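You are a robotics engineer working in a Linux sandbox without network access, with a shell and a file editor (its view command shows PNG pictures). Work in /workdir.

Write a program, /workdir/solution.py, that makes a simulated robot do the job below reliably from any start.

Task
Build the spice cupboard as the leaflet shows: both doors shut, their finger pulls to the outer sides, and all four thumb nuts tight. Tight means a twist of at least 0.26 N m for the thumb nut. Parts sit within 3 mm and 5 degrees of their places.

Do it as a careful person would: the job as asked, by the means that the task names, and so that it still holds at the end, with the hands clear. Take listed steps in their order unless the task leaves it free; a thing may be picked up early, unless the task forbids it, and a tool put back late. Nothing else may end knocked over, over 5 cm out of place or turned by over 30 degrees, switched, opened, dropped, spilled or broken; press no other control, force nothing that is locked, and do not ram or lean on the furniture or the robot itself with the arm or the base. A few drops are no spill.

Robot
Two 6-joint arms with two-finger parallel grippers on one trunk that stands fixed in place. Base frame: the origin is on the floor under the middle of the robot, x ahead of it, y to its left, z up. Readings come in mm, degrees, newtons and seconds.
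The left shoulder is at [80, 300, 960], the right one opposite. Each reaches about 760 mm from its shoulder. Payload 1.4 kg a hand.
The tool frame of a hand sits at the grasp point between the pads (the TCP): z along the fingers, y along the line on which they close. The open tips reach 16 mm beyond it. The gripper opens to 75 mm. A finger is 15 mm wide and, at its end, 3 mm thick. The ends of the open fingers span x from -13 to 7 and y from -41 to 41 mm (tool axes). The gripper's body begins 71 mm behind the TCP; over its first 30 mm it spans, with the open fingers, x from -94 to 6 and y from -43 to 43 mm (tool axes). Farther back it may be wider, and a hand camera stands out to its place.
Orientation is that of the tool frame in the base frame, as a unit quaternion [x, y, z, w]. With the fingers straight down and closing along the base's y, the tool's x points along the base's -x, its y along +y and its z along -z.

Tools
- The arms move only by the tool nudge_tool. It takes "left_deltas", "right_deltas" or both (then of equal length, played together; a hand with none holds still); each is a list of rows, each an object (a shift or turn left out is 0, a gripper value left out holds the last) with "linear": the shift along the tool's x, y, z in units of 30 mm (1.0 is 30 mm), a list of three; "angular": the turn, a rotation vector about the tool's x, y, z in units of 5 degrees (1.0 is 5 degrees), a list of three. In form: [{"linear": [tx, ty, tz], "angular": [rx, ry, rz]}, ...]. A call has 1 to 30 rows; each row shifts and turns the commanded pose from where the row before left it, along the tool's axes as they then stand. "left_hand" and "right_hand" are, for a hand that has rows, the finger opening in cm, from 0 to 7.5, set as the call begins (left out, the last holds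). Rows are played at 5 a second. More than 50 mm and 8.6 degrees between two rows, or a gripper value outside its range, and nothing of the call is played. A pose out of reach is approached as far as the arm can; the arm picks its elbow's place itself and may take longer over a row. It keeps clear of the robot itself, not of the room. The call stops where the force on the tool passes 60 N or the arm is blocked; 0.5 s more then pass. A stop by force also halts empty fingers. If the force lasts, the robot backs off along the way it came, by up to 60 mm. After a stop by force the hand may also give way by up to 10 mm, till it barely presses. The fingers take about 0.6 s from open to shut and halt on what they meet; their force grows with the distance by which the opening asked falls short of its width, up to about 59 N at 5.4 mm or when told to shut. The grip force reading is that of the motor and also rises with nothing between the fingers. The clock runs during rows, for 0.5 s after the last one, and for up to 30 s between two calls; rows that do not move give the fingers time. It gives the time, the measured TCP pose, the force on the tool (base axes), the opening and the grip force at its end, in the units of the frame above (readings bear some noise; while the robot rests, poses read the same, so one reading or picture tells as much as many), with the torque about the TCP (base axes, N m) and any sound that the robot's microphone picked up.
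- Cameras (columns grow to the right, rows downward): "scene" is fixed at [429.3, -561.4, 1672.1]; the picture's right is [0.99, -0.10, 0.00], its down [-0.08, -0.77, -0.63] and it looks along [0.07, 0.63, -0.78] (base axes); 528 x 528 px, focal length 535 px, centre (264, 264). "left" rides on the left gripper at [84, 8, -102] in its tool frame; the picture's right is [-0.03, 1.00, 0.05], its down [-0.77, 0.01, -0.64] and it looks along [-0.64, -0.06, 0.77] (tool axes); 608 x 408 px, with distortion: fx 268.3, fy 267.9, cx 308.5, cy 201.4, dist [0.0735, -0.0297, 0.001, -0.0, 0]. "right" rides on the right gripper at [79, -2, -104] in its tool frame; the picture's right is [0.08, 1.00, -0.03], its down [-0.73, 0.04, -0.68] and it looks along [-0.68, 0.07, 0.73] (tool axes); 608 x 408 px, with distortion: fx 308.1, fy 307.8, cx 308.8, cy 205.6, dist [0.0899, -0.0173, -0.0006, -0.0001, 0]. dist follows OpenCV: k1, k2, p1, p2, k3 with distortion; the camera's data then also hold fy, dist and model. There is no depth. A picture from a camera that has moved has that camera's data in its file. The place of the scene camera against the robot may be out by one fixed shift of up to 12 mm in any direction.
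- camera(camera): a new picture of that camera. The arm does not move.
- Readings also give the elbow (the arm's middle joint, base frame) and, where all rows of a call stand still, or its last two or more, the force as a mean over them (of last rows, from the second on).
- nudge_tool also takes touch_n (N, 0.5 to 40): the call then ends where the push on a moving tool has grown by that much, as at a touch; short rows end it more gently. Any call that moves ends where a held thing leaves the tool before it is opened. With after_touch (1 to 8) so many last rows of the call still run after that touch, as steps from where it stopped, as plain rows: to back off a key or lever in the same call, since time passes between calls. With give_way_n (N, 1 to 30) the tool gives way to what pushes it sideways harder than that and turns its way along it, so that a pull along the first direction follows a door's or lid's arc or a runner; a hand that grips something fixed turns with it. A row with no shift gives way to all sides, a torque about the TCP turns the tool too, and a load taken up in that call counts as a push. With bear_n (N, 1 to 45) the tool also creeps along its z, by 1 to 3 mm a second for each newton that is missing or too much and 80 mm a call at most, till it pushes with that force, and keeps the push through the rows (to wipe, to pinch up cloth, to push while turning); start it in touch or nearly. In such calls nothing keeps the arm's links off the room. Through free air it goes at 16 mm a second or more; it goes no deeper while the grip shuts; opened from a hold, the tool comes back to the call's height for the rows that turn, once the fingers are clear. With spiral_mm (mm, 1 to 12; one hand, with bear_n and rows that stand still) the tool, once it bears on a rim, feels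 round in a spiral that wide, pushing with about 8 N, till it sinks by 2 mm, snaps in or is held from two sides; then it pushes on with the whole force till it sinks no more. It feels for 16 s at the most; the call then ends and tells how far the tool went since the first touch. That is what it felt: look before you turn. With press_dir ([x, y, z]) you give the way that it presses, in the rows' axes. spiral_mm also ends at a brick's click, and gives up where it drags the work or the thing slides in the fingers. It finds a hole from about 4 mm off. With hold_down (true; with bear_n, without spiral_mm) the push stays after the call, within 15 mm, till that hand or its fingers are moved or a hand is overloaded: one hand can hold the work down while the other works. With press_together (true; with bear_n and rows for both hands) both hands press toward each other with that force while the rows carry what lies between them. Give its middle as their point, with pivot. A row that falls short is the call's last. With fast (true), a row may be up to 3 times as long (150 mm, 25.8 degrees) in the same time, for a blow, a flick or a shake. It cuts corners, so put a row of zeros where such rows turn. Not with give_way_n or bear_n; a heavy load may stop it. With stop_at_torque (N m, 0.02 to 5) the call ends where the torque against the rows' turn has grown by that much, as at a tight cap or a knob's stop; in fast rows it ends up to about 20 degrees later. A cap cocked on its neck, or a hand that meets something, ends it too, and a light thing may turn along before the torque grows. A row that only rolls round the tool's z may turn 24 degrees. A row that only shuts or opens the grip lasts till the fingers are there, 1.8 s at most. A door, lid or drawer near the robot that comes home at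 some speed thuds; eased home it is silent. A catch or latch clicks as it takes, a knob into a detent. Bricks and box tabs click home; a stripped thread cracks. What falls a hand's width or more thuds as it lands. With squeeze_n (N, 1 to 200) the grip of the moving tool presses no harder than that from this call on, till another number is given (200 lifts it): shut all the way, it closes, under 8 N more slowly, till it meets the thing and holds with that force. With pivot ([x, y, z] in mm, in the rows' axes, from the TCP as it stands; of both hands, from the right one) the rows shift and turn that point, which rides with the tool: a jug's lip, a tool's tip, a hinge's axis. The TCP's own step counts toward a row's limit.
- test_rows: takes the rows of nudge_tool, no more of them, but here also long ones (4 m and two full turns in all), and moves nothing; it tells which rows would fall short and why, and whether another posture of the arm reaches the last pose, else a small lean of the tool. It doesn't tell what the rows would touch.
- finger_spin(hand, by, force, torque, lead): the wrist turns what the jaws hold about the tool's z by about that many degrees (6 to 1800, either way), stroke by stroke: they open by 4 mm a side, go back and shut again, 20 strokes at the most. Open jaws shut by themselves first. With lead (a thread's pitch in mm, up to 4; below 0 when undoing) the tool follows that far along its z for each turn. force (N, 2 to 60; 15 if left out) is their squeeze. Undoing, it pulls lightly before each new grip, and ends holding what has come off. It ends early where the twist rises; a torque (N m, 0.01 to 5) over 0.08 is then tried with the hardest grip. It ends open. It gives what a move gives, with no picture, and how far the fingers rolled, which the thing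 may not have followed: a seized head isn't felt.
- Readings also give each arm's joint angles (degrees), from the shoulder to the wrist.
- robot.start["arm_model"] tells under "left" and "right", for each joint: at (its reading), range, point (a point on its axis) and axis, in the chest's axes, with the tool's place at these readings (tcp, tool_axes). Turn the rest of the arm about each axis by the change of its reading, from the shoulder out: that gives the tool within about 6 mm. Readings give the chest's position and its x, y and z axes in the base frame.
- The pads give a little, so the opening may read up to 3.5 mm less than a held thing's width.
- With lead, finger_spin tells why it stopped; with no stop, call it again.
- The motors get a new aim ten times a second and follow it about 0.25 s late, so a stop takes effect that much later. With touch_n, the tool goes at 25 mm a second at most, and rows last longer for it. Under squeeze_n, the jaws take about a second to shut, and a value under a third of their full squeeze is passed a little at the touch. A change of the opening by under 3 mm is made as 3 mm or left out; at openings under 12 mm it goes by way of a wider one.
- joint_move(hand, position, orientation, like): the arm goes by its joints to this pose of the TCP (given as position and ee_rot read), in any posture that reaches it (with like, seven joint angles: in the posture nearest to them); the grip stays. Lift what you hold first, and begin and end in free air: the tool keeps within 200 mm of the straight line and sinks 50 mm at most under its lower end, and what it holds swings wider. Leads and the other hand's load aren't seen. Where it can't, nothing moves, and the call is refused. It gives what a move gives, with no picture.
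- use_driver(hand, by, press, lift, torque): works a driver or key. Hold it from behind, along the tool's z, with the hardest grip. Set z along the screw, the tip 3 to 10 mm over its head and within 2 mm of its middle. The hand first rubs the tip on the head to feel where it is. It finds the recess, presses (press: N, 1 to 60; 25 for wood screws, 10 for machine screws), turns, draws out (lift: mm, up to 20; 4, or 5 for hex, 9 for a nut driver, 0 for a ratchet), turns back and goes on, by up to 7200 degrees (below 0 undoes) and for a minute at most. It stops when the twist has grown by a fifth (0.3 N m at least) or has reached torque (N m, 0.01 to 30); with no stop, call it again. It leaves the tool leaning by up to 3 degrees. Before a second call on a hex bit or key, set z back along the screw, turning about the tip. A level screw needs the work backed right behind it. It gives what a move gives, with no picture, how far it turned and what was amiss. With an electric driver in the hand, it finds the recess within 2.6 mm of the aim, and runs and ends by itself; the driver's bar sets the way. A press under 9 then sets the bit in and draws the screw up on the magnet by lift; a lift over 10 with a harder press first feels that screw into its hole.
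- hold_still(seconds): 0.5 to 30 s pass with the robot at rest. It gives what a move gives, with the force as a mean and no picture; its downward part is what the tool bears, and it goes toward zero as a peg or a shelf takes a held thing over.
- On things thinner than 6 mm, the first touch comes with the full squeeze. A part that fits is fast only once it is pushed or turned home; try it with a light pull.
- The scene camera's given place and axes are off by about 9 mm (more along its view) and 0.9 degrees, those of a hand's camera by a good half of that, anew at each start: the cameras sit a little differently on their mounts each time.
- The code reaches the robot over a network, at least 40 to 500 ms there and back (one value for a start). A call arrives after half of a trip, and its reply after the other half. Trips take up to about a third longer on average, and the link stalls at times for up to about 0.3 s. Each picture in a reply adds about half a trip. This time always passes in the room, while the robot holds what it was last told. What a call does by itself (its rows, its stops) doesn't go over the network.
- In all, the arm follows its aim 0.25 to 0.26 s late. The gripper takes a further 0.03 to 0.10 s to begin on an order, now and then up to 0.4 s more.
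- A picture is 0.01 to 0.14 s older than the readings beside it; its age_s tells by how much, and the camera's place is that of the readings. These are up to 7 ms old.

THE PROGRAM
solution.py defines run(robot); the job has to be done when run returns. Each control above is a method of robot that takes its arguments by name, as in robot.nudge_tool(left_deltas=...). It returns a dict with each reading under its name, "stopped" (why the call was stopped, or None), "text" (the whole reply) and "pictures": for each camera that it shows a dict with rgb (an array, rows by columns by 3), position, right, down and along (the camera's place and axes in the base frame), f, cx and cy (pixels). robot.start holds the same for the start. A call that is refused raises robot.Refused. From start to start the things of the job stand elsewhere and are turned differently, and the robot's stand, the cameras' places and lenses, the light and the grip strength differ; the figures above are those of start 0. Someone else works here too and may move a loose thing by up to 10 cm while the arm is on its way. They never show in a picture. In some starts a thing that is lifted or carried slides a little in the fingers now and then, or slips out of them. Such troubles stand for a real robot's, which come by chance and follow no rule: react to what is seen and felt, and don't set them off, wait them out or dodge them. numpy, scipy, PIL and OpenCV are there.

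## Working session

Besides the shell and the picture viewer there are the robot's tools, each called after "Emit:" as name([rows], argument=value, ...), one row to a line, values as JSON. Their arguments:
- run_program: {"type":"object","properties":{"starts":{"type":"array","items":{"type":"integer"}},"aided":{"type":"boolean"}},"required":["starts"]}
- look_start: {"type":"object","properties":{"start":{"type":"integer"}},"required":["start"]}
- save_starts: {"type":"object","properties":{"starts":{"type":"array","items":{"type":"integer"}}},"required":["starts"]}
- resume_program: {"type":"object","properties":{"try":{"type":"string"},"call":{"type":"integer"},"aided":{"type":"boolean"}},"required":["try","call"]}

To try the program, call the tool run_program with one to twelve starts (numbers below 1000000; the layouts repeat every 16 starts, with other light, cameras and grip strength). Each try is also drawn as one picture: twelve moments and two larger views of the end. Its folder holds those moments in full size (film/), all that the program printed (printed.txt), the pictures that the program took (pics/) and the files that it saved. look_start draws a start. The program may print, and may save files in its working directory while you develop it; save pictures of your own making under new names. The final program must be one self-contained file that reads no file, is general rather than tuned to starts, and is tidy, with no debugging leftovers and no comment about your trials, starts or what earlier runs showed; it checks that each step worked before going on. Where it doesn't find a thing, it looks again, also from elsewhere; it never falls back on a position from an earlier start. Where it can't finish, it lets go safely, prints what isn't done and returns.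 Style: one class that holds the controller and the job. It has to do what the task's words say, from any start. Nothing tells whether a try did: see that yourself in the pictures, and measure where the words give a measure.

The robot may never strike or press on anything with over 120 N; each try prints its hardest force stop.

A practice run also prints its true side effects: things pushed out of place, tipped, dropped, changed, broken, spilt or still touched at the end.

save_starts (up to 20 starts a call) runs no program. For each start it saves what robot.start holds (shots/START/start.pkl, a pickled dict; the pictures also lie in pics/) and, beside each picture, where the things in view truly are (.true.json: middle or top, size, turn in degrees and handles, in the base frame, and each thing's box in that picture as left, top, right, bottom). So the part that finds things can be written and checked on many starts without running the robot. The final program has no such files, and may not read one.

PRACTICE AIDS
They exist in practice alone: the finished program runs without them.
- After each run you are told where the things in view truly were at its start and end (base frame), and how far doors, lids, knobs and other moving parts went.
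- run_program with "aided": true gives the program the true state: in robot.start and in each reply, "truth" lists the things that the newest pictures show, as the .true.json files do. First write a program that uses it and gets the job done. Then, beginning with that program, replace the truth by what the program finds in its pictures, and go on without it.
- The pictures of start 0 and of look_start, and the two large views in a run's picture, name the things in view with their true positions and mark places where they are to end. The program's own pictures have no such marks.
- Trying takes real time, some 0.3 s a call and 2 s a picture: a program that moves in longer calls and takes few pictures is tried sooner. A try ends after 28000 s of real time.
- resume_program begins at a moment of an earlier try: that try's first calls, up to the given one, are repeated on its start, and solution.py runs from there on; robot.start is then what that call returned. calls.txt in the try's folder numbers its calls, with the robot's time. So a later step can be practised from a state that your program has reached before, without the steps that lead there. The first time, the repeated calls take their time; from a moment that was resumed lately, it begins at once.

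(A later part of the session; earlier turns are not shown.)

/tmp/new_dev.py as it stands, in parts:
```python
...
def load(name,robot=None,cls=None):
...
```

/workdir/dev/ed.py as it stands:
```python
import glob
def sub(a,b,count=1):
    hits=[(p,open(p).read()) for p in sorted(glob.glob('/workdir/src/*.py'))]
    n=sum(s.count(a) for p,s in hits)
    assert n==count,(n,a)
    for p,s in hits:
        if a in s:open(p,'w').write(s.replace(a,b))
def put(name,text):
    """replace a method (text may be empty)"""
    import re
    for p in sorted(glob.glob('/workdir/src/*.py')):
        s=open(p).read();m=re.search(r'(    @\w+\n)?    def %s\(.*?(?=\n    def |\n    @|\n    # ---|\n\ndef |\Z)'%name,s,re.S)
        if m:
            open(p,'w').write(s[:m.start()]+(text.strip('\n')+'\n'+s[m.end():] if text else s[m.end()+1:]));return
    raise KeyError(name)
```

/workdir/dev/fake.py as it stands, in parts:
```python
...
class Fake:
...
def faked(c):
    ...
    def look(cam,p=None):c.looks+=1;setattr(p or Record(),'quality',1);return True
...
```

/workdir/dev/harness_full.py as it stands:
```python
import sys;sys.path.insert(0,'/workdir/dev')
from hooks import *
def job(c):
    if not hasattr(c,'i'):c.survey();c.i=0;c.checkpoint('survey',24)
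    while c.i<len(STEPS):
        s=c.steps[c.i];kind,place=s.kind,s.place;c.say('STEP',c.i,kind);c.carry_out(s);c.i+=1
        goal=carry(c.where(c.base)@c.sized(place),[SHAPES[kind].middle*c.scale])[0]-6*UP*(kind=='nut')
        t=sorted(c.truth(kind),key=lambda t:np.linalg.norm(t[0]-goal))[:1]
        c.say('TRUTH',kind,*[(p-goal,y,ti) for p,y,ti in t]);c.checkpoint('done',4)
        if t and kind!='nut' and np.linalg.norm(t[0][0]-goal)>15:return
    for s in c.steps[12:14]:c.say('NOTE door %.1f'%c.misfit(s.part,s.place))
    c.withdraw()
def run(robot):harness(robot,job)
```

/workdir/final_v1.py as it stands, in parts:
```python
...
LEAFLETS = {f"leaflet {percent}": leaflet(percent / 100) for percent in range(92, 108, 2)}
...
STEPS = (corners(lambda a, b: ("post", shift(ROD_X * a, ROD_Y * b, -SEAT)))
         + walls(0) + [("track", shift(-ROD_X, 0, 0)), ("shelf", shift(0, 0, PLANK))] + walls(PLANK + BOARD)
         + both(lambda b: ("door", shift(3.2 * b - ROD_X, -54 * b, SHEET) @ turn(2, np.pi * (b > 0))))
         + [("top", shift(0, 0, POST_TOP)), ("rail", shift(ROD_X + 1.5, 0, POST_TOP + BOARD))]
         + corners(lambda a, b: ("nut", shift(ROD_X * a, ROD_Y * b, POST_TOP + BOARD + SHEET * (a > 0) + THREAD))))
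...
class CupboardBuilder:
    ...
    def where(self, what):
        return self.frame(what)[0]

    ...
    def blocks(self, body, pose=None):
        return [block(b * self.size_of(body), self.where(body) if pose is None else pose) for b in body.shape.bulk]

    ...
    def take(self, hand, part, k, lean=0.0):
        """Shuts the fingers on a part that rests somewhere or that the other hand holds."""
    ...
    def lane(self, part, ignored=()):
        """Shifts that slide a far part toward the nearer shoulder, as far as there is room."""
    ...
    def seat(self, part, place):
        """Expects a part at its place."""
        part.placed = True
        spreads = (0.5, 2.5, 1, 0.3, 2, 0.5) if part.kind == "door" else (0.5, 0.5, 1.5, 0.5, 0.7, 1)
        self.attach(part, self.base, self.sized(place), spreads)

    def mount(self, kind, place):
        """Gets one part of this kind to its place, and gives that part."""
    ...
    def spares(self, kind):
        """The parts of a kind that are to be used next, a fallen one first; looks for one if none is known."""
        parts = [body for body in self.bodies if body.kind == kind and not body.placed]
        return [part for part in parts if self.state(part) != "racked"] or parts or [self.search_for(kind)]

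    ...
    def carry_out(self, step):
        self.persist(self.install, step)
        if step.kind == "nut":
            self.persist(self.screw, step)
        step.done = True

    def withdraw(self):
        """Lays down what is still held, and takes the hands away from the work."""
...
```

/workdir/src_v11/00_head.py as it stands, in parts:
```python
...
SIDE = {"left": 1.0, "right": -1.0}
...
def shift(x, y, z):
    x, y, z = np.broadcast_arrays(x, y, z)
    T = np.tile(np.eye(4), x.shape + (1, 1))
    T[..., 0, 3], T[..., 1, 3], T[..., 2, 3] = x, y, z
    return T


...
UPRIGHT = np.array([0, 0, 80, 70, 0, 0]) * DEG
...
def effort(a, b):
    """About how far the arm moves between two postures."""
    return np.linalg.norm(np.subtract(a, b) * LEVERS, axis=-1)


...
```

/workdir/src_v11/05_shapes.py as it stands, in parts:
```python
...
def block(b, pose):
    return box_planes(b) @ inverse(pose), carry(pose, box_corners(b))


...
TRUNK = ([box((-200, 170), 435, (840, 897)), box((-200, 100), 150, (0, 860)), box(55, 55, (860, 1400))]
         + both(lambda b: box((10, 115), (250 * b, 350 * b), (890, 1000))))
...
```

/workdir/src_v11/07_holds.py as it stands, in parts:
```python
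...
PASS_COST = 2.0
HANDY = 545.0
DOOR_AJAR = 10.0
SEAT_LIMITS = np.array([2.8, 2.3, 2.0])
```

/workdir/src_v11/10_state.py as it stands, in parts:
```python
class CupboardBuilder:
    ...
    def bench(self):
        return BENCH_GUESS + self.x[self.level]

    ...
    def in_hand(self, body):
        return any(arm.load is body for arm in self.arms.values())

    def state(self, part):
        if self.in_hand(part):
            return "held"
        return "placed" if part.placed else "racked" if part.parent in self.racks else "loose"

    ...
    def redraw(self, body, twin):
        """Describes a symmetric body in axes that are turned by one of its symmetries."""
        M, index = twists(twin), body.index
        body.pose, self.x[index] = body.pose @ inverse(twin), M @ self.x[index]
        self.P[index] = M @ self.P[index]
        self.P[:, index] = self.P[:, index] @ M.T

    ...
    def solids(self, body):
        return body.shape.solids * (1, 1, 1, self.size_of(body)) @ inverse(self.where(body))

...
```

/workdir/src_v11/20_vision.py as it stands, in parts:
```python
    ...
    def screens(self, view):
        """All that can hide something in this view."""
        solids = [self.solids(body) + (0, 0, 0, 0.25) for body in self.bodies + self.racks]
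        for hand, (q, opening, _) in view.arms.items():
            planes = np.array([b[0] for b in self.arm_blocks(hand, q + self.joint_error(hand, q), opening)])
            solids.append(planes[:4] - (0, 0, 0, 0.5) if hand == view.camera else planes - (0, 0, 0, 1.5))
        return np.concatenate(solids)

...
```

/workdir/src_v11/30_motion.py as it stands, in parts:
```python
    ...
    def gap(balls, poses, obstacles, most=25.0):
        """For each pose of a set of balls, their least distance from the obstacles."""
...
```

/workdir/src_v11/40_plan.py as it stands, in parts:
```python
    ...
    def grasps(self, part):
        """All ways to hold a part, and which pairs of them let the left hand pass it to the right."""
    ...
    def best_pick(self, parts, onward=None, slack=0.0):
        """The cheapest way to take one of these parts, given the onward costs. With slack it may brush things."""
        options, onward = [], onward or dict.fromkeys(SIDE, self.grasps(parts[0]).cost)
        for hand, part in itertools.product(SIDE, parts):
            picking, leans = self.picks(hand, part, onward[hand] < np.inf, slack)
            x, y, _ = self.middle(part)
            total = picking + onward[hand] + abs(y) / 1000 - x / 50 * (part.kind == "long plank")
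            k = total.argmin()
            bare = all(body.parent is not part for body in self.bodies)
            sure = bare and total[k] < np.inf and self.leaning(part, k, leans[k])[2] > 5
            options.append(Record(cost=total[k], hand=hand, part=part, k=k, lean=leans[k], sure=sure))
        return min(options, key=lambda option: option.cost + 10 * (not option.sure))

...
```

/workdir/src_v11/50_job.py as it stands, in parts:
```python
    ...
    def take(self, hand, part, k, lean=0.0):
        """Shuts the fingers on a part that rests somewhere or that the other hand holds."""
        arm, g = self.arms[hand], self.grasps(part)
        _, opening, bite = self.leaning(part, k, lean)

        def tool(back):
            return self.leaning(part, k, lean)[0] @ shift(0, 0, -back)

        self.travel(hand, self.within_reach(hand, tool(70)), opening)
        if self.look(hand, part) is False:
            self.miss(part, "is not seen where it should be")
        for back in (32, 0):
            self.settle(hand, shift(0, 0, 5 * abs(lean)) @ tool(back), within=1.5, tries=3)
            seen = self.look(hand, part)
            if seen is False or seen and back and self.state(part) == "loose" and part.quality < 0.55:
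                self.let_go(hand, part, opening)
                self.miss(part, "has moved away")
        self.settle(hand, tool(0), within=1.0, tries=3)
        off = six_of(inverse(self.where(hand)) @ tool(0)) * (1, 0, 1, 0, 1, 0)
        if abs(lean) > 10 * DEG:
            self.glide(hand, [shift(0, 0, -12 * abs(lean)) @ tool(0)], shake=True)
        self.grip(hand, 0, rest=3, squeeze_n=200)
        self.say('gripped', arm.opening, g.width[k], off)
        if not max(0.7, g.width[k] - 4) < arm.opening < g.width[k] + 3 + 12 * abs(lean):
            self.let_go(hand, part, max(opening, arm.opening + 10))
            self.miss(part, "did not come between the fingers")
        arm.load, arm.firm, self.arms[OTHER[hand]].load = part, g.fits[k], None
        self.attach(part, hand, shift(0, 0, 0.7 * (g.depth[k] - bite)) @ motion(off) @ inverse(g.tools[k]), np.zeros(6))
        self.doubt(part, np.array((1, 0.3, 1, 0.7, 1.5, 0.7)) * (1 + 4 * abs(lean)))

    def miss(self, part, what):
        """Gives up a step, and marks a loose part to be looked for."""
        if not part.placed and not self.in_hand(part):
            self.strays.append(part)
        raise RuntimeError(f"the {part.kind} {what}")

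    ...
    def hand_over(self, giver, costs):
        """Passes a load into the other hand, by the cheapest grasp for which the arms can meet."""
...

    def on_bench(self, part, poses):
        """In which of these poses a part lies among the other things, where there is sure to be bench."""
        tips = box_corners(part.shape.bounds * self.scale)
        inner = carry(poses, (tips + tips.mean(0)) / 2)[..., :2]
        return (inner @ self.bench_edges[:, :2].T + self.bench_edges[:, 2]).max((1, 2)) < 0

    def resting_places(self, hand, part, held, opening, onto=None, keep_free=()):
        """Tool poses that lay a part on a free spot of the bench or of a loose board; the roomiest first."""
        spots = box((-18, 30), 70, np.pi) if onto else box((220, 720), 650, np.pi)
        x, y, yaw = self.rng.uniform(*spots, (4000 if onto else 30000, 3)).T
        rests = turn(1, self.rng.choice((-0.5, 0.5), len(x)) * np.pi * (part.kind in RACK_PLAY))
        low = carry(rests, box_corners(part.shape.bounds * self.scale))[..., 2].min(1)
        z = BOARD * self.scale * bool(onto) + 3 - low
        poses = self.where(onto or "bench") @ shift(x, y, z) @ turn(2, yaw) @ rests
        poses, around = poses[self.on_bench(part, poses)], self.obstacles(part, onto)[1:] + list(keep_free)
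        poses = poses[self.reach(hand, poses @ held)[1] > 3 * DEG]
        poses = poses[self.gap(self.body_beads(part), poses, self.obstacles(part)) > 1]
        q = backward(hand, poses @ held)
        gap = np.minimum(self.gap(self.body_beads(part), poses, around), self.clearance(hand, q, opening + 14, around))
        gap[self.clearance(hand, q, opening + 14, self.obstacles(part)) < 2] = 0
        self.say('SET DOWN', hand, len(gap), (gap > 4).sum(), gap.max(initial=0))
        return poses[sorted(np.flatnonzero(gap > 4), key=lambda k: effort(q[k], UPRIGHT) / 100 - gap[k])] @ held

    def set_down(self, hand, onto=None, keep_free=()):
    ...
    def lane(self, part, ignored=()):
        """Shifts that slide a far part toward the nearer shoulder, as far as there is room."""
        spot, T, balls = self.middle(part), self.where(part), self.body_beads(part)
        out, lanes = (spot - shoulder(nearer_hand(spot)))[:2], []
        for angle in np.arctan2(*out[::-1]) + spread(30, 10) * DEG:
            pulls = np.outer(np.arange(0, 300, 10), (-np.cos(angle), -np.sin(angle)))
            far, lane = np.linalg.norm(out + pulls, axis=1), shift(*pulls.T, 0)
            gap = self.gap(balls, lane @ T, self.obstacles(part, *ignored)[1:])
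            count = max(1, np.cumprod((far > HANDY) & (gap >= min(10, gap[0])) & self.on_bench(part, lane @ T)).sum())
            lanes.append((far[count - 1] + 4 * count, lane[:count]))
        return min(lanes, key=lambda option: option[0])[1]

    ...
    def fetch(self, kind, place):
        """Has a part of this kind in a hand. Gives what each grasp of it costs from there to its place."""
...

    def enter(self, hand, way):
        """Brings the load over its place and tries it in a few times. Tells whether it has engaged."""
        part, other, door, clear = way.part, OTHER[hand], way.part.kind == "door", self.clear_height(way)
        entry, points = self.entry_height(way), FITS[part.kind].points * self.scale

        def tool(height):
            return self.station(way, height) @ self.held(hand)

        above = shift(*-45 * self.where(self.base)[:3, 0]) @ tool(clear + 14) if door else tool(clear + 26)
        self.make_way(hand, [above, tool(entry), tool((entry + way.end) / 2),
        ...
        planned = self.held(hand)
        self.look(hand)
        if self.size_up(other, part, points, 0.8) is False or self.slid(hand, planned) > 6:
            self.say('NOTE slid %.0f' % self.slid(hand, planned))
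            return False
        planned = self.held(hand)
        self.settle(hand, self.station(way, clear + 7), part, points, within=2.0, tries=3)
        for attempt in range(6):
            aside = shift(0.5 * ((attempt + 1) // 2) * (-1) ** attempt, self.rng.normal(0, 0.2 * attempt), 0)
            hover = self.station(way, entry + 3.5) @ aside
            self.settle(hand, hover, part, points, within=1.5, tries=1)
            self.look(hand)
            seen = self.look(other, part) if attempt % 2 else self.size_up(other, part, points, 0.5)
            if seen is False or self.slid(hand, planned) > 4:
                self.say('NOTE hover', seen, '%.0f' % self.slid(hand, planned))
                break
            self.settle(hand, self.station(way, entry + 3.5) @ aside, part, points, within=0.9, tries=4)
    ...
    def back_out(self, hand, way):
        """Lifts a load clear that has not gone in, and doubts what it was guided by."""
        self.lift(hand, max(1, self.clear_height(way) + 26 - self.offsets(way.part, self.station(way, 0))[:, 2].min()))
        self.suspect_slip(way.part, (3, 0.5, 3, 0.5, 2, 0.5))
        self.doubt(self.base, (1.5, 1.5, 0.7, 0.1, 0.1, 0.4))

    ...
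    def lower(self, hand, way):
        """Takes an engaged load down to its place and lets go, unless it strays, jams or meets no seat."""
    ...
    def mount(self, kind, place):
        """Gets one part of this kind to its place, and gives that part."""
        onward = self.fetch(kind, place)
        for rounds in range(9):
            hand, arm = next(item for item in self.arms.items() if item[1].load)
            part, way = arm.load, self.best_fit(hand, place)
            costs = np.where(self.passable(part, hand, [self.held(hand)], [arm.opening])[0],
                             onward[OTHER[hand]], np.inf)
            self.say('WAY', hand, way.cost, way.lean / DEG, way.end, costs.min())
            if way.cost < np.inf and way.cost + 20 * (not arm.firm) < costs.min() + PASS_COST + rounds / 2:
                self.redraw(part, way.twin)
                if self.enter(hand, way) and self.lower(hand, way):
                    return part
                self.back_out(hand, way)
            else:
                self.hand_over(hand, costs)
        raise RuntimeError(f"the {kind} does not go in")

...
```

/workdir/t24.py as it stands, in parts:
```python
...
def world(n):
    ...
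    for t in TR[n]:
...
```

```bash
cd /workdir && cat > e5.py <<'E'
import sys; sys.path.insert(0,'dev')
from ed import *
sub('''        solids = [self.solids(body) + (0, 0, 0, 0.25) for body in self.bodies + self.racks]
''','''        solids = [self.solids(body) + (0, 0, 0, 0.25) for body in self.bodies + self.racks]
        solids.append(block(TRUNK[0], np.eye(4))[0][None])
''')
sub('''            if seen is False or seen and back and self.state(part) == "loose" and part.quality < 0.55:
''','''            gone = seen is False and (back or part.misses < 2)
            if gone or seen and back and self.state(part) == "loose" and part.quality < 0.55:
''')
sub('''        if not part.placed and not self.in_hand(part):
            self.strays.append(part)
''','''        part.misses += 1
        if not part.placed and not self.in_hand(part):
            self.strays.append(part)
''')
sub('''option.cost + 10 * (not option.sure))''','''option.cost + 10 * (not option.sure) + option.part.misses // 3 * 5)''')
sub('''    def on_bench(self, part, poses):
        """In which of these poses a part lies among the other things, where there is sure to be bench."""''',
'''    def overhang(self, part, poses):
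        """How far a part in these poses lies outside the laid out things, among which there is sure to be bench."""''')
sub('''self.bench_edges[:, 2]).max((1, 2)) < 0''','''self.bench_edges[:, 2]).max((1, 2))''')
sub('''poses[self.on_bench(part, poses)]''','''poses[self.overhang(part, poses) < 0]''')
sub('''            count = max(1, np.cumprod((far > HANDY) & (gap >= min(10, gap[0])) & self.on_bench(part, lane @ T)).sum())
''','''            over = self.overhang(part, lane @ T)
            count = max(1, np.cumprod((far > HANDY) & (gap >= min(10, gap[0])) & (over <= max(0, over[0]))).sum())
''')
sub('''self.rng.choice((-0.5, 0.5), len(x))''','''self.rng.choice((-0.5, 0, 0.5), len(x))''')
sub('''        """Tool poses that lay a part on a free spot of the bench or of a loose board; the roomiest first."""''',
'''        """Tool poses that put a part on a free spot of the bench or of a loose board; lying and roomy ones first."""''')
sub('''        return poses[sorted(np.flatnonzero(gap > 4), key=lambda k: effort(q[k], UPRIGHT) / 100 - gap[k])] @ held
''','''        order = sorted(np.flatnonzero(gap > 4), key=lambda k: effort(q[k], UPRIGHT) / 100 - gap[k] + 50 * poses[k, 2, 2])
        return poses[order] @ held
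'''.replace("order = sorted(np.flatnonzero(gap > 4), key=lambda k: effort(q[k], UPRIGHT) / 100 - gap[k] + 50 * poses[k, 2, 2])",
 "best = sorted(np.flatnonzero(gap > 4), key=lambda k: effort(q[k], UPRIGHT) / 100 - gap[k] + 50 * poses[k, 2, 2])").replace("poses[order]","poses[best]"))
sub('''    def enter(self, hand, way):
        """Brings the load over its place and tries it in a few times. Tells whether it has engaged."""''',
'''    def enter(self, hand, way, sidestep):
        """Brings the load over its place and tries it in, further aside each time. Tells whether it has engaged."""''')
sub('''shift(0.5 * ((attempt + 1) // 2) * (-1) ** attempt,''','''shift(sidestep * ((attempt + 1) // 2) * (-1) ** attempt,''')
sub('''        onward = self.fetch(kind, place)
        for rounds in range(9):''','''        onward, failures = self.fetch(kind, place), 0
        sidesteps = DOOR_SIDESTEPS if kind == "door" else SIDESTEPS
        for rounds in range(9):''')
sub('''            if way.cost < np.inf and way.cost + 20 * (not arm.firm) < costs.min() + PASS_COST + rounds / 2:
                self.redraw(part, way.twin)
                if self.enter(hand, way) and self.lower(hand, way):
                    return part
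                self.back_out(hand, way)
            else:
                self.hand_over(hand, costs)
''','''            regrip = not arm.firm or failures >= len(sidesteps)
            if way.cost < np.inf and way.cost + 20 * regrip < costs.min() + PASS_COST + rounds / 2:
                self.redraw(part, way.twin)
                if self.enter(hand, way, sidesteps[failures % len(sidesteps)]) and self.lower(hand, way):
                    return part
                self.back_out(hand, way)
                failures += 1
            else:
                self.hand_over(hand, costs)
                failures = 0
''')
sub('''DOOR_AJAR = 10.0
''','''DOOR_AJAR = 10.0
SIDESTEPS = (0.5, -0.5, 0.7, -0.7)
DOOR_SIDESTEPS = (-0.7, 0.9, -0.95, 0.6)  # wider, as the track has play between its posts
''')
E
python e5.py; sed -n 64,76p src/10_state.py; grep -n '"track"' -A3 src/05_shapes.py | head -12; grep -n "SEAT_LIMITS" src/07_holds.py; sed -n 92,104p src/07_holds.py
for d in runs/027_start161 runs/027_start163 runs/027_start164; do echo $d $(for f in $(ls $d/pics | grep png | sort -n | sed -n '1p;$p'); do stat -c %w $d/pics/$f | cut -c12-19; done); done; ls -d runs/02[0-6]* | tr '\n' ' '; tail -3 $(ls runs/026*/log.txt | head -2) | cut -c1-200; python - <<'E'
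import json,numpy as np
for i in (301,306):
    j=json.load(open(f'runs/027_start165/pics/{i}_left.json'))
    for p in [(170,435,897),(170,330,897),(170,435,840)]:
        d=np.array(p)-j['position'];z=d@j['along'];print(i,p,round(j['cx']+j['f']*(d@j['right'])/z),round(j['cy']+j['f']*(d@j['down'])/z),round(z))
E
```

```text
    def new_body(self, kind, pose, spreads, parent="bench"):
        body = Record(number=len(self.x), kind=kind, placed=False, slot=None,
                      shape=SHAPES[kind], index=self.unknowns(np.zeros(6)))
        self.attach(body, parent, pose, spreads)
        return body

    def attach(self, body, parent, pose, spreads):
        """Gives a body a new pose on the bench, the base or a hand; spreads in mm and degrees."""
        body.parent, body.pose = parent, pose
        self.loosen(body.index, np.r_[spreads[:3], np.multiply(spreads[3:], DEG)], keep=0.0)

    def leave_on(self, body, parent):
        self.attach(body, parent, inverse(self.where(parent)) @ self.where(body), np.full(6, 2.0))
126:    "track": shape([box(5.1, 112.5, (0, SHEET)), box(0.6, 107.5, (SHEET, 11))]
127-                   + both(lambda a: box((5.8 * a, 8.3 * a), 107.5, (0, 12))), bulk=[box(8.3, 107.5, (0, 12))]),
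128-    "shelf": shape([box(37.5, 125.3, (0, BOARD)), box((37.5, 55), 107.7, (0, BOARD)),
129-                    box((-37.5, -32.5), 100, (BOARD, 25.7))], colour=("blue", (-35, 90, 23))),
--
150:SYMMETRY = {"post": 4, "long plank": 2, "short plank": 2, "track": 2, "long rack": 2, "nut": 24}
151-
152-
153-def leaflet(size):
--
226:ROLLS = {"track": (0, 90, -90, 180), "rail": (0, 90), "post": (90, 83, 76, 68, -83, -76, -68), "nut": (90, 70, 50, 30),
227-         "door": (90, 83, 76, 68, 30, 15, -15, -30, -68, -76, -83),
102:SEAT_LIMITS = np.array([2.8, 2.3, 2.0])
# How far a part may have moved unnoticed (mm and degrees), and how much better a picture must then fit.
DOUBTS = {"held": [((0.8, 0.5, 0.8, 0.5, 1, 0.5), 1.5), ((4, 0.5, 4, 0.5, 4, 0.5), 4), ((9, 1.5, 9, 1.5, 8, 1.5), 7)],
          "placed": [((0.7, 0.7, 3, 1, 1, 4), 3), ((2, 2, 15, 3, 3, 8), 8)],
          "loose": [((4, 4, 2, 1, 1, 3), 3)], "racked": [((2, 4, 1, 0.2, 0.3, 1.5), 3)]}
SLID = {"held": (4, 0.5, 4, 0.5, 3, 0.5), "loose": (2, 5, 1, 0.5, 0.5, 1.5), "racked": (2, 5, 1, 0.2, 0.3, 1.5)}
PASS_COST = 2.0
HANDY = 545.0
DOOR_AJAR = 10.0
SIDESTEPS = (0.5, -0.5, 0.7, -0.7)
DOOR_SIDESTEPS = (-0.7, 0.9, -0.95, 0.6)  # wider, as the track has play between its posts
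SEAT_LIMITS = np.array([2.8, 2.3, 2.0])
runs/027_start161 06:22:45 07:54:42
runs/027_start163 06:21:47 06:47:54
runs/027_start164 06:22:43 12:10:21
runs/020_start100 runs/020_start104 runs/020_start105 runs/020_start106 runs/020_start96 runs/020_start97 runs/020_start98 runs/020_start99 runs/021_start112 runs/021_start113 runs/021_start114 runs/021_start115 runs/021_start116 runs/021_start119 runs/021_start120 runs/021_start123 runs/022_start112 runs/022_start113 runs/022_start114 runs/022_start115 runs/022_start116 runs/022_start119 runs/022_start120 runs/022_start123 runs/023_start118 runs/023_start121 runs/023_start122 runs/023_start124 runs/023_start127 runs/023_start128 runs/023_start131 runs/023_start132 runs/023_start135 runs/023_start139 runs/024_start117 runs/024_start125 runs/024_start126 runs/024_start129 runs/024_start130 runs/024_start134 runs/024_start136 runs/024_start137 runs/024_start143 runs/025_start117 runs/025_start126 runs/025_start130 runs/025_start133 runs/025_start134 runs/025_start138 runs/025_start140 runs/025_start144 runs/025_start147 runs/026_start141 runs/026_start142 runs/026_start145 runs/026_start146 runs/026_start148 runs/026_start151 runs/026_start152 runs/026_start153 runs/026_start155 runs/026_start159 301 (170, 435, 897) 330 158 95
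301 (170, 330, 897) 12 144 93
301 (170, 435, 840) 321 96 139
306 (170, 435, 897) 368 413 45
306 (170, 330, 897) -344 399 41
306 (170, 435, 840) 334 190 88
tail: option used in invalid context -- 3
```

```bash
cd /workdir && cat > e6.py <<'E'
import sys; sys.path.insert(0,'dev')
from ed import *
sub('''        solids.append(block(TRUNK[0], np.eye(4))[0][None])
''','')
sub('''placed=False, slot=None,''','''placed=False, slot=None, misses=0,''')
sub('''DOOR_SIDESTEPS = (-0.7, 0.9, -0.95, 0.6)''','''DOOR_SIDESTEPS = (0.5, -0.85, 0.85, -0.7, -1.0)''')
E
python e6.py; diff -r src_v11 src | grep '^[<>]' | cut -c1-150; grep -n "write\|open(" build.py; cat dev/fake.py; grep -n "def load" -A12 dev/hooks.py; head -8 dev/hooks.py; cat t37.py; for r in 026_start148 026_start151; do grep -a "ENTRY" runs/$r/log.txt | grep -a door | cut -c1-200; done
```

```text
> SIDESTEPS = (0.5, -0.5, 0.7, -0.7)
> DOOR_SIDESTEPS = (0.5, -0.85, 0.85, -0.7, -1.0)  # wider, as the track has play between its posts
<         body = Record(number=len(self.x), kind=kind, placed=False, slot=None,
>         body = Record(number=len(self.x), kind=kind, placed=False, slot=None, misses=0,
<         return min(options, key=lambda option: option.cost + 10 * (not option.sure))
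>         return min(options, key=lambda option: option.cost + 10 * (not option.sure) + option.part.misses // 3 * 5)
<             if seen is False or seen and back and self.state(part) == "loose" and part.quality < 0.55:
>             gone = seen is False and (back or part.misses < 2)
>             if gone or seen and back and self.state(part) == "loose" and part.quality < 0.55:
>         part.misses += 1
<     def on_bench(self, part, poses):
<         """In which of these poses a part lies among the other things, where there is sure to be bench."""
>     def overhang(self, part, poses):
>         """How far a part in these poses lies outside the laid out things, among which there is sure to be bench."""
<         return (inner @ self.bench_edges[:, :2].T + self.bench_edges[:, 2]).max((1, 2)) < 0
>         return (inner @ self.bench_edges[:, :2].T + self.bench_edges[:, 2]).max((1, 2))
<         """Tool poses that lay a part on a free spot of the bench or of a loose board; the roomiest first."""
>         """Tool poses that put a part on a free spot of the bench or of a loose board; lying and roomy ones first."""
<         rests = turn(1, self.rng.choice((-0.5, 0.5), len(x)) * np.pi * (part.kind in RACK_PLAY))
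>         rests = turn(1, self.rng.choice((-0.5, 0, 0.5), len(x)) * np.pi * (part.kind in RACK_PLAY))
<         poses, around = poses[self.on_bench(part, poses)], self.obstacles(part, onto)[1:] + list(keep_free)
>         poses, around = poses[self.overhang(part, poses) < 0], self.obstacles(part, onto)[1:] + list(keep_free)
<         return poses[sorted(np.flatnonzero(gap > 4), key=lambda k: effort(q[k], UPRIGHT) / 100 - gap[k])] @ held
>         best = sorted(np.flatnonzero(gap > 4), key=lambda k: effort(q[k], UPRIGHT) / 100 - gap[k] + 50 * poses[k, 2, 2])
>         return poses[best] @ held
<             count = max(1, np.cumprod((far > HANDY) & (gap >= min(10, gap[0])) & self.on_bench(part, lane @ T)).sum())
>             over = self.overhang(part, lane @ T)
>             count = max(1, np.cumprod((far > HANDY) & (gap >= min(10, gap[0])) & (over <= max(0, over[0]))).sum())
<     def enter(self, hand, way):
<         """Brings the load over its place and tries it in a few times. Tells whether it has engaged."""
>     def enter(self, hand, way, sidestep):
>         """Brings the load over its place and tries it in, further aside each time. Tells whether it has engaged."""
<             aside = shift(0.5 * ((attempt + 1) // 2) * (-1) ** attempt, self.rng.normal(0, 0.2 * attempt), 0)
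>             aside = shift(sidestep * ((attempt + 1) // 2) * (-1) ** attempt, self.rng.normal(0, 0.2 * attempt), 0)
<         onward = self.fetch(kind, place)
>         onward, failures = self.fetch(kind, place), 0
>         sidesteps = DOOR_SIDESTEPS if kind == "door" else SIDESTEPS
<             if way.cost < np.inf and way.cost + 20 * (not arm.firm) < costs.min() + PASS_COST + rounds / 2:
>             regrip = not arm.firm or failures >= len(sidesteps)
>             if way.cost < np.inf and way.cost + 20 * regrip < costs.min() + PASS_COST + rounds / 2:
<                 if self.enter(hand, way) and self.lower(hand, way):
>                 if self.enter(hand, way, sidesteps[failures % len(sidesteps)]) and self.lower(hand, way):
>                 failures += 1
>                 failures = 0
3:src=''.join(open(f).read() for f in sorted(glob.glob('/workdir/src/*.py')))
15:    off=open('dev/off.py').read().split('\n');pick=lambda s:next(l for l in off if l.startswith(s))+'\n'
17:    text+=open('dev/hooks.py').read().split('\n',3)[3]+open('dev/harness_full.py').read().split('\n',2)[2]
25:ast.parse(text);open(out,'w').write(text)
"""kinematic stand-in for the robot, to catch slips in the code before a run"""
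from hooks import *
class Fake:
    Refused=KeyError;start=None
    def __init__(s,c):
        s.c=c;s.t=0;s.T={h:forward(h,a.q) for h,a in c.arms.items()};s.g={h:a.opening for h,a in c.arms.items()};s.w=10;s.tq=0
        for h,a in c.arms.items():a.command=s.T[h]
    def nudge_tool(s,**k):
        r={'text':'','stopped':None};s.tq=(s.tq+.1)%1
        for h,sd in SIDE.items():
            for row in k.get(h+'_deltas',[]):
                assert np.linalg.norm(row['linear'])*30<50 and np.linalg.norm(row['angular'])*5<8.6,row
                s.T[h]=s.T[h]@motion(np.r_[np.array(row['linear'])*30,np.array(row['angular'])*5*DEG]);s.t+=.2
            if h+'_hand' in k:s.g[h]=k[h+'_hand']*10 or s.w
            q=backward(h,s.T[h])/DEG
            r.update({h+'_joint angles':[-sd*q[0],q[1],0,q[2],q[3],90+sd*q[4],sd*q[5]],h+'_position':s.T[h][:3,3].copy(),h+'_ee_rot':Rotation.from_matrix(s.T[h][:3,:3]).as_quat(),h+'_opening':s.g[h],h+'_ft_force':[0,0,0],h+'_ft_torque':[0,0,s.tq]})
        s.t+=.7;r['time_s']=s.t;return r
def faked(c):
    f=Fake(c);c.robot=Link(f);c.dump=lambda *a:0;c.looks=0
    def look(cam,p=None):c.looks+=1;setattr(p or Record(),'quality',1);return True
    c.look=look;c.follow=lambda *a:True;c.unsure=lambda *a:.1;take=c.take
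    def t(hand,part,k,*a):f.w=c.grasps(part).width[k]-.7;return take(hand,part,k,*a)
    c.take=t;H=c.height;c.height=lambda w:max(0,H(w))
    for v in c.views:v.place=np.eye(4)
    return c
52:def load(name,robot=None,cls=None):
53-    import io
54-    class U(pickle.Unpickler):
55-        def persistent_load(_,k):return SHAPES.get(k) or SHAPES["leaflet 100"]
56-    d=U(io.BytesIO(zlib.decompress(open(name,'rb').read()))).load()
57-    c=object.__new__(cls or Dev);vars(c).update(d);c.robot=Link(robot or Record(start=None,Refused=KeyError),d['n']);c.robot.truth=vars(c).pop('truth')
58-    def fat(v):
59-        G=v.given;w=c.prepare(v.camera,dict(rgb=cv2.imdecode(v.rgb,1),f=v.focal[0],fy=v.focal[1],cx=v.centre[0]+.5,cy=v.centre[1]+.5,dist=v.lens,position=G[:3,3],right=G[:3,0],down=G[:3,1],along=G[:3,2]));w.arms=v.arms;w.place=getattr(v,"place",None);return w
60-    c.troubles=(RuntimeError,c.robot.Refused);[vars(s).setdefault('turns',0.) for s in getattr(c,'steps',[])]
61-    c.views=[fat(v) for v in c.views];c.lenses={k:fat(v) for k,v in c.lenses.items()}
62-    return c
63-def harness(robot,job,*resume):
64-    out=sys.stdout;sys.stdout=open('log.txt','w',buffering=1)
"""dev harness: logging, checkpoints, snapshots"""
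import sys;sys.path.insert(0,'/workdir/dev')
from off import *
import traceback,zlib
class Link:
    def __init__(s,robot,n=0):s.r,s.n,s.start,s.Refused=robot,n,robot.start,robot.Refused;s.truth=None
    def __getattr__(s,name):
        def call(**k):
import sys;sys.path.insert(0,'dev')
from fake import *
from t24 import world
for n in map(int,sys.argv[1:]):
    c=faked(world(n));c.strays=[];c.target=.5;t=time.process_time();log=[];c.say=lambda *a:log.append(a)
    for a in c.arms.values():a.firm=False
    try:
        for i,(kind,place) in enumerate(STEPS):c.carry_out(Record(kind=kind,place=place,part=None,turns=0.))
    except RuntimeError as e:print('FAIL',i,kind,e)
    print(n,'cpu %.0f sim %.0f calls %d looks %d'%(time.process_time()-t,c.reply['time_s'],c.robot.n,c.looks),[str(a[1]) for a in log if a[0]=='TROUBLE'],sum(a[0]=='PASS' for a in log),[(a[1][0],a[2],round(a[3])) for a in log if a[0]=='SCREW'],flush=True)
[668 1758s cpu153] REPORT ENTRY 0 6.3 door [ 1.57 -6.62  1.86  0.38  0.3  -0.41] F [0.7, -0.8, -0.5] open 2.8
[701 1840s cpu158] REPORT ENTRY 0 6.5 door [ -0.01 -12.19   1.91  -0.15  -0.17  -0.26] F [-2.7, 0.7, -0.6] open 2.8
[629 1606s cpu173] REPORT ENTRY 0 8.8 door [-0.72 -8.18  0.05  0.19 -0.08 -0.39] F [1.9, 0.7, 1.3] open 3.1
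[662 1696s cpu178] REPORT ENTRY 0 -0.4 door [  2.37 -13.05   8.7   -0.72  -0.84  -0.11] F [-2.0, 1.2, 0.4] open 3.1
[672 1720s cpu179] REPORT ENTRY 1 8.5 door [  0.01 -12.25   0.32  -0.25  -0.26  -0.22] F [1.4, -0.8, 1.0] open 3.1
```

```bash
cd /workdir && python build.py final final_v2.py && cat > t80.py <<'E'
import sys;sys.path.insert(0,'dev')
from fake import *
from t24 import world
import final_v1, final_v2
def make(n,mod=final_v2):
    c=world(n);c.__class__=mod.CupboardBuilder;c=faked(c);c.strays=[];c.lost_at={};c.refind=lambda p:None
    for b in c.bodies+c.racks:b.misses=0
    for a in c.arms.values():a.firm=False
    return c
def steps(c,a,b):
    for kind,place in STEPS[a:b]:c.carry_out(Record(kind=kind,place=place,part=None,turns=0.))
def skip(c,b):
    for kind,place in STEPS[:b]:c.seat(c.spares(kind)[0],place)
t=time.time();case=sys.argv[1]
if case=='track':
    for mod in (final_v1,final_v2):
        for shrink in (0,6):
            c=make(3,mod);skip(c,7);part=c.spares('track')[0]
            c.bench_edges=final_v2.ConvexHull(np.concatenate([tips[:,:2] for b in c.bodies+c.racks if b.kind not in LEAFLETS for _,tips in c.blocks(b)])).equations+(0,0,shrink)
            print(mod.__name__,'shrink',shrink,'lane',len(c.lane(part)),flush=True)
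    edges=c.bench_edges;c=make(3);c.bench_edges=edges
    for name in('drag','set_down'):
        def w(*a,f=getattr(c,name),name=name):print(name,flush=True);return f(*a)
        setattr(c,name,w)
    steps(c,0,20);c.withdraw();print('all 20 steps ran')
if case=='plank':
    c=make(5);skip(c,6);look=c.look;take=c.take;n=[9]
    def tk(h,p,*a):n[0]=9 if c.in_hand(p) else 0;return take(h,p,*a)
    def lk(cam,p=None):n[0]+=1;return look(cam,p) and n[0]!=3
    c.take,c.look=tk,lk;steps(c,6,7);print('plank placed')
if case=='door':
    c=make(4);skip(c,12);enter,over,leave=c.enter,c.hand_over,c.leave_on
    def en(h,w,s):print('enter',h,s,flush=True);enter(h,w,s);return False
    def ov(h,k):print('pass',h,flush=True);return over(h,k)
    c.enter,c.hand_over=en,ov
    try:c.mount(*STEPS[12])
    except RuntimeError as e:print(e)
    part=next(a.load for a in c.arms.values() if a.load);c.withdraw();print('loads',[a.load and a.load.kind for a in c.arms.values()],c.where(part).round(1)[:3,2:].T,c.bench)
print(case,'%.0f s'%(time.time()-t))
E
export OMP_NUM_THREADS=1 OPENBLAS_NUM_THREADS=1; (timeout 240 python t80.py track > v/tA.txt 2>&1 &  (timeout 100 python t80.py door; timeout 80 python t80.py plank) > v/tB.txt 2>&1; wait); tail -25 v/tA.txt; tail -30 v/tB.txt
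```

```text
undefined, unused set() {'__init__'} lines 2335 long 0 120
final_v1 shrink 0 lane 10
final_v1 shrink 6 lane 1
final_v2 shrink 0 lane 10
final_v2 shrink 6 lane 10
set_down
drag
set_down
A nut is tight: its twist read 0.60 N m.
A nut is tight: its twist read 0.80 N m.
A nut is tight: its twist read 0.70 N m.
A nut is tight: its twist read 0.90 N m.
all 20 steps ran
track 222 s
pass left
pass right
enter left 0.5
enter left -0.85
enter left 0.85
enter left -0.7
enter left -1.0
pass left
pass right
the door does not go in
The left hand stays where it is: there is no room to lay the door down.
loads ['door', None] [[ -0.2  -0.4   0.9]
 [448.6   9.  907.6]] 724.5229347875143
door 29 s
Trying again, as the short plank has moved away.
Trying again, as the short plank has moved away.
plank placed
plank 20 s
```

```bash
cd /workdir && cat >> t80.py <<'E'
if case=='room':
  for n in map(int,sys.argv[2:]):
    c=make(n);skip(c,12);part=c.spares('door')[0];g=c.grasps(part);t=time.time()
    for hand in SIDE:
        print(n,hand,[(int(k),bool(g.fits[k]),int(g.tools[k][2,3]),len(c.resting_places(hand,part,g.tools[k],3.))) for k in range(0,len(g.cost),max(1,len(g.cost)//9))],'%.0f s'%(time.time()-t),flush=True)
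E
export OMP_NUM_THREADS=1 OPENBLAS_NUM_THREADS=1; sed -n 47,51p src/07_holds.py; timeout 40 python t80.py room 4 & timeout 40 python t80.py room 7; wait
```

```text
    "door": hold(shift(0, 0, DOOR), 22, 4, spread(45, 15), lean=54)
    + sum(both(lambda b: hold(shift(0, 58.75 * b, 65) @ turn(0, -b * np.pi / 2),
                              22, 4, (-35, 35), FEW_TILTS, lean=54, fits=False)), [])
    + hold(turn(0, np.pi), 22, 4, spread(35, 35), spread(30, 30), lean=54, fits=False, cost=3.0),
    "top": hold(shift(-64, 0, 26), 13, 5, spread(66, 22), lean=42) + board_holds(68, 138),
room 0 s
4 left [(0, True, 117, 444), (28, True, 120, 425), (56, True, 120, 413), (84, True, 119, 305), (112, True, 120, 197), (140, True, 120, 152), (168, True, 117, 80), (196, False, 102, 169), (224, False, 21, 0), (252, False, 3, 0)] 1 s
room 0 s
7 left [(0, True, 123, 412), (28, True, 126, 387), (56, True, 126, 343), (84, True, 125, 311), (112, True, 126, 200), (140, True, 126, 129), (168, True, 123, 61), (196, False, 108, 149), (224, False, 22, 0), (252, False, 4, 0)] 1 s
4 right [(0, True, 117, 286), (28, True, 120, 318), (56, True, 120, 296), (84, True, 119, 286), (112, True, 120, 207), (140, True, 120, 109), (168, True, 117, 71), (196, False, 102, 129), (224, False, 21, 0), (252, False, 3, 0)] 2 s
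7 right [(0, True, 123, 422), (28, True, 126, 451), (56, True, 126, 450), (84, True, 125, 455), (112, True, 126, 338), (140, True, 126, 193), (168, True, 123, 103), (196, False, 108, 228), (224, False, 22, 0), (252, False, 4, 0)] 3 s
```

```bash
cd /workdir && cat > e7.py <<'E'
import sys; sys.path.insert(0,'dev')
from ed import *
sub('''        for rounds in range(9):''','''        for rounds in range(14):''')
sub('''                failures += 1
''','''                failures += 1
                if rounds >= 8:
                    break
''')
E
python e7.py && python build.py final final_v2.py && cp final_v2.py solution.py && cp -r src src_v12 && cat >> t80.py <<'E'
if case=='all':
    c=make(int(sys.argv[2]));steps(c,0,20);c.withdraw();print('all 20 steps ran',time.time()-t)
E
export OMP_NUM_THREADS=1 OPENBLAS_NUM_THREADS=1; (timeout 280 python t80.py all 5 > v/tA.txt 2>&1 & (timeout 80 python t80.py door; timeout 240 python t80.py all 4) > v/tB.txt 2>&1; wait); tail -8 v/tA.txt; tail -28 v/tB.txt; cmp solution.py final_v2.py && echo same; grep -n "^import\|^from\|^class\|open(\|pickle\|truth\|self.say\|self.report" solution.py; diff final_v1.py solution.py | grep -c '^>'
```

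```text
undefined, unused set() {'__init__'} lines 2337 long 0 120
all 0 s
A nut is tight: its twist read 0.60 N m.
A nut is tight: its twist read 0.70 N m.
A nut is tight: its twist read 0.60 N m.
A nut is tight: its twist read 0.70 N m.
all 20 steps ran 203.33325099945068
pass left
pass right
enter left 0.5
enter left -0.85
enter left 0.85
enter left -0.7
enter left -1.0
pass left
pass right
pass left
enter right 0.5
the door does not go in
loads [None, None] [[  -0.    -0.     1. ]
 [ 446.4 -141.7  724.5]] 724.5229347875143
door 33 s
all 0 s
A nut is tight: its twist read 0.90 N m.
A nut is tight: its twist read 0.80 N m.
A nut is tight: its twist read 0.60 N m.
A nut is tight: its twist read 0.60 N m.
all 20 steps ran 192.67911744117737
same
8:import itertools
9:import os
10:from types import SimpleNamespace as Record
14:import cv2
15:import numpy as np
16:from scipy.linalg import svd
17:from scipy.optimize import least_squares
18:from scipy.spatial import ConvexHull
19:from scipy.spatial.transform import Rotation
501:class CupboardBuilder:
30
```

```bash
cd /workdir && python -c "import solution; print(solution.run)" && grep -n "placed=\|misses\|on_bench\|self.enter(\|os\.environ" solution.py | cut -c1-140; grep -h "Trying again" runs/027_start16[0126789]/printed.txt | sort | uniq -c
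```

```text
<function run at 0x7fa0e3ffdb20>
12:os.environ.setdefault("OPENBLAS_NUM_THREADS", "1")  # The matrices are too small to gain from more threads.
563:        body = Record(number=len(self.x), kind=kind, placed=False, slot=None, misses=0,
1756:        return min(options, key=lambda option: option.cost + 10 * (not option.sure) + option.part.misses // 3 * 5)
1837:            gone = seen is False and (back or part.misses < 2)
1855:        part.misses += 1
2168:                if self.enter(hand, way, sidesteps[failures % len(sidesteps)]) and self.lower(hand, way):
      2 Trying again, as the door does not go in.
      1 Trying again, as the rail is not seen where it should be.
      1 Trying again, as the shelf has slipped out of the fingers.
      1 Trying again, as there is no way for the right arm.
```

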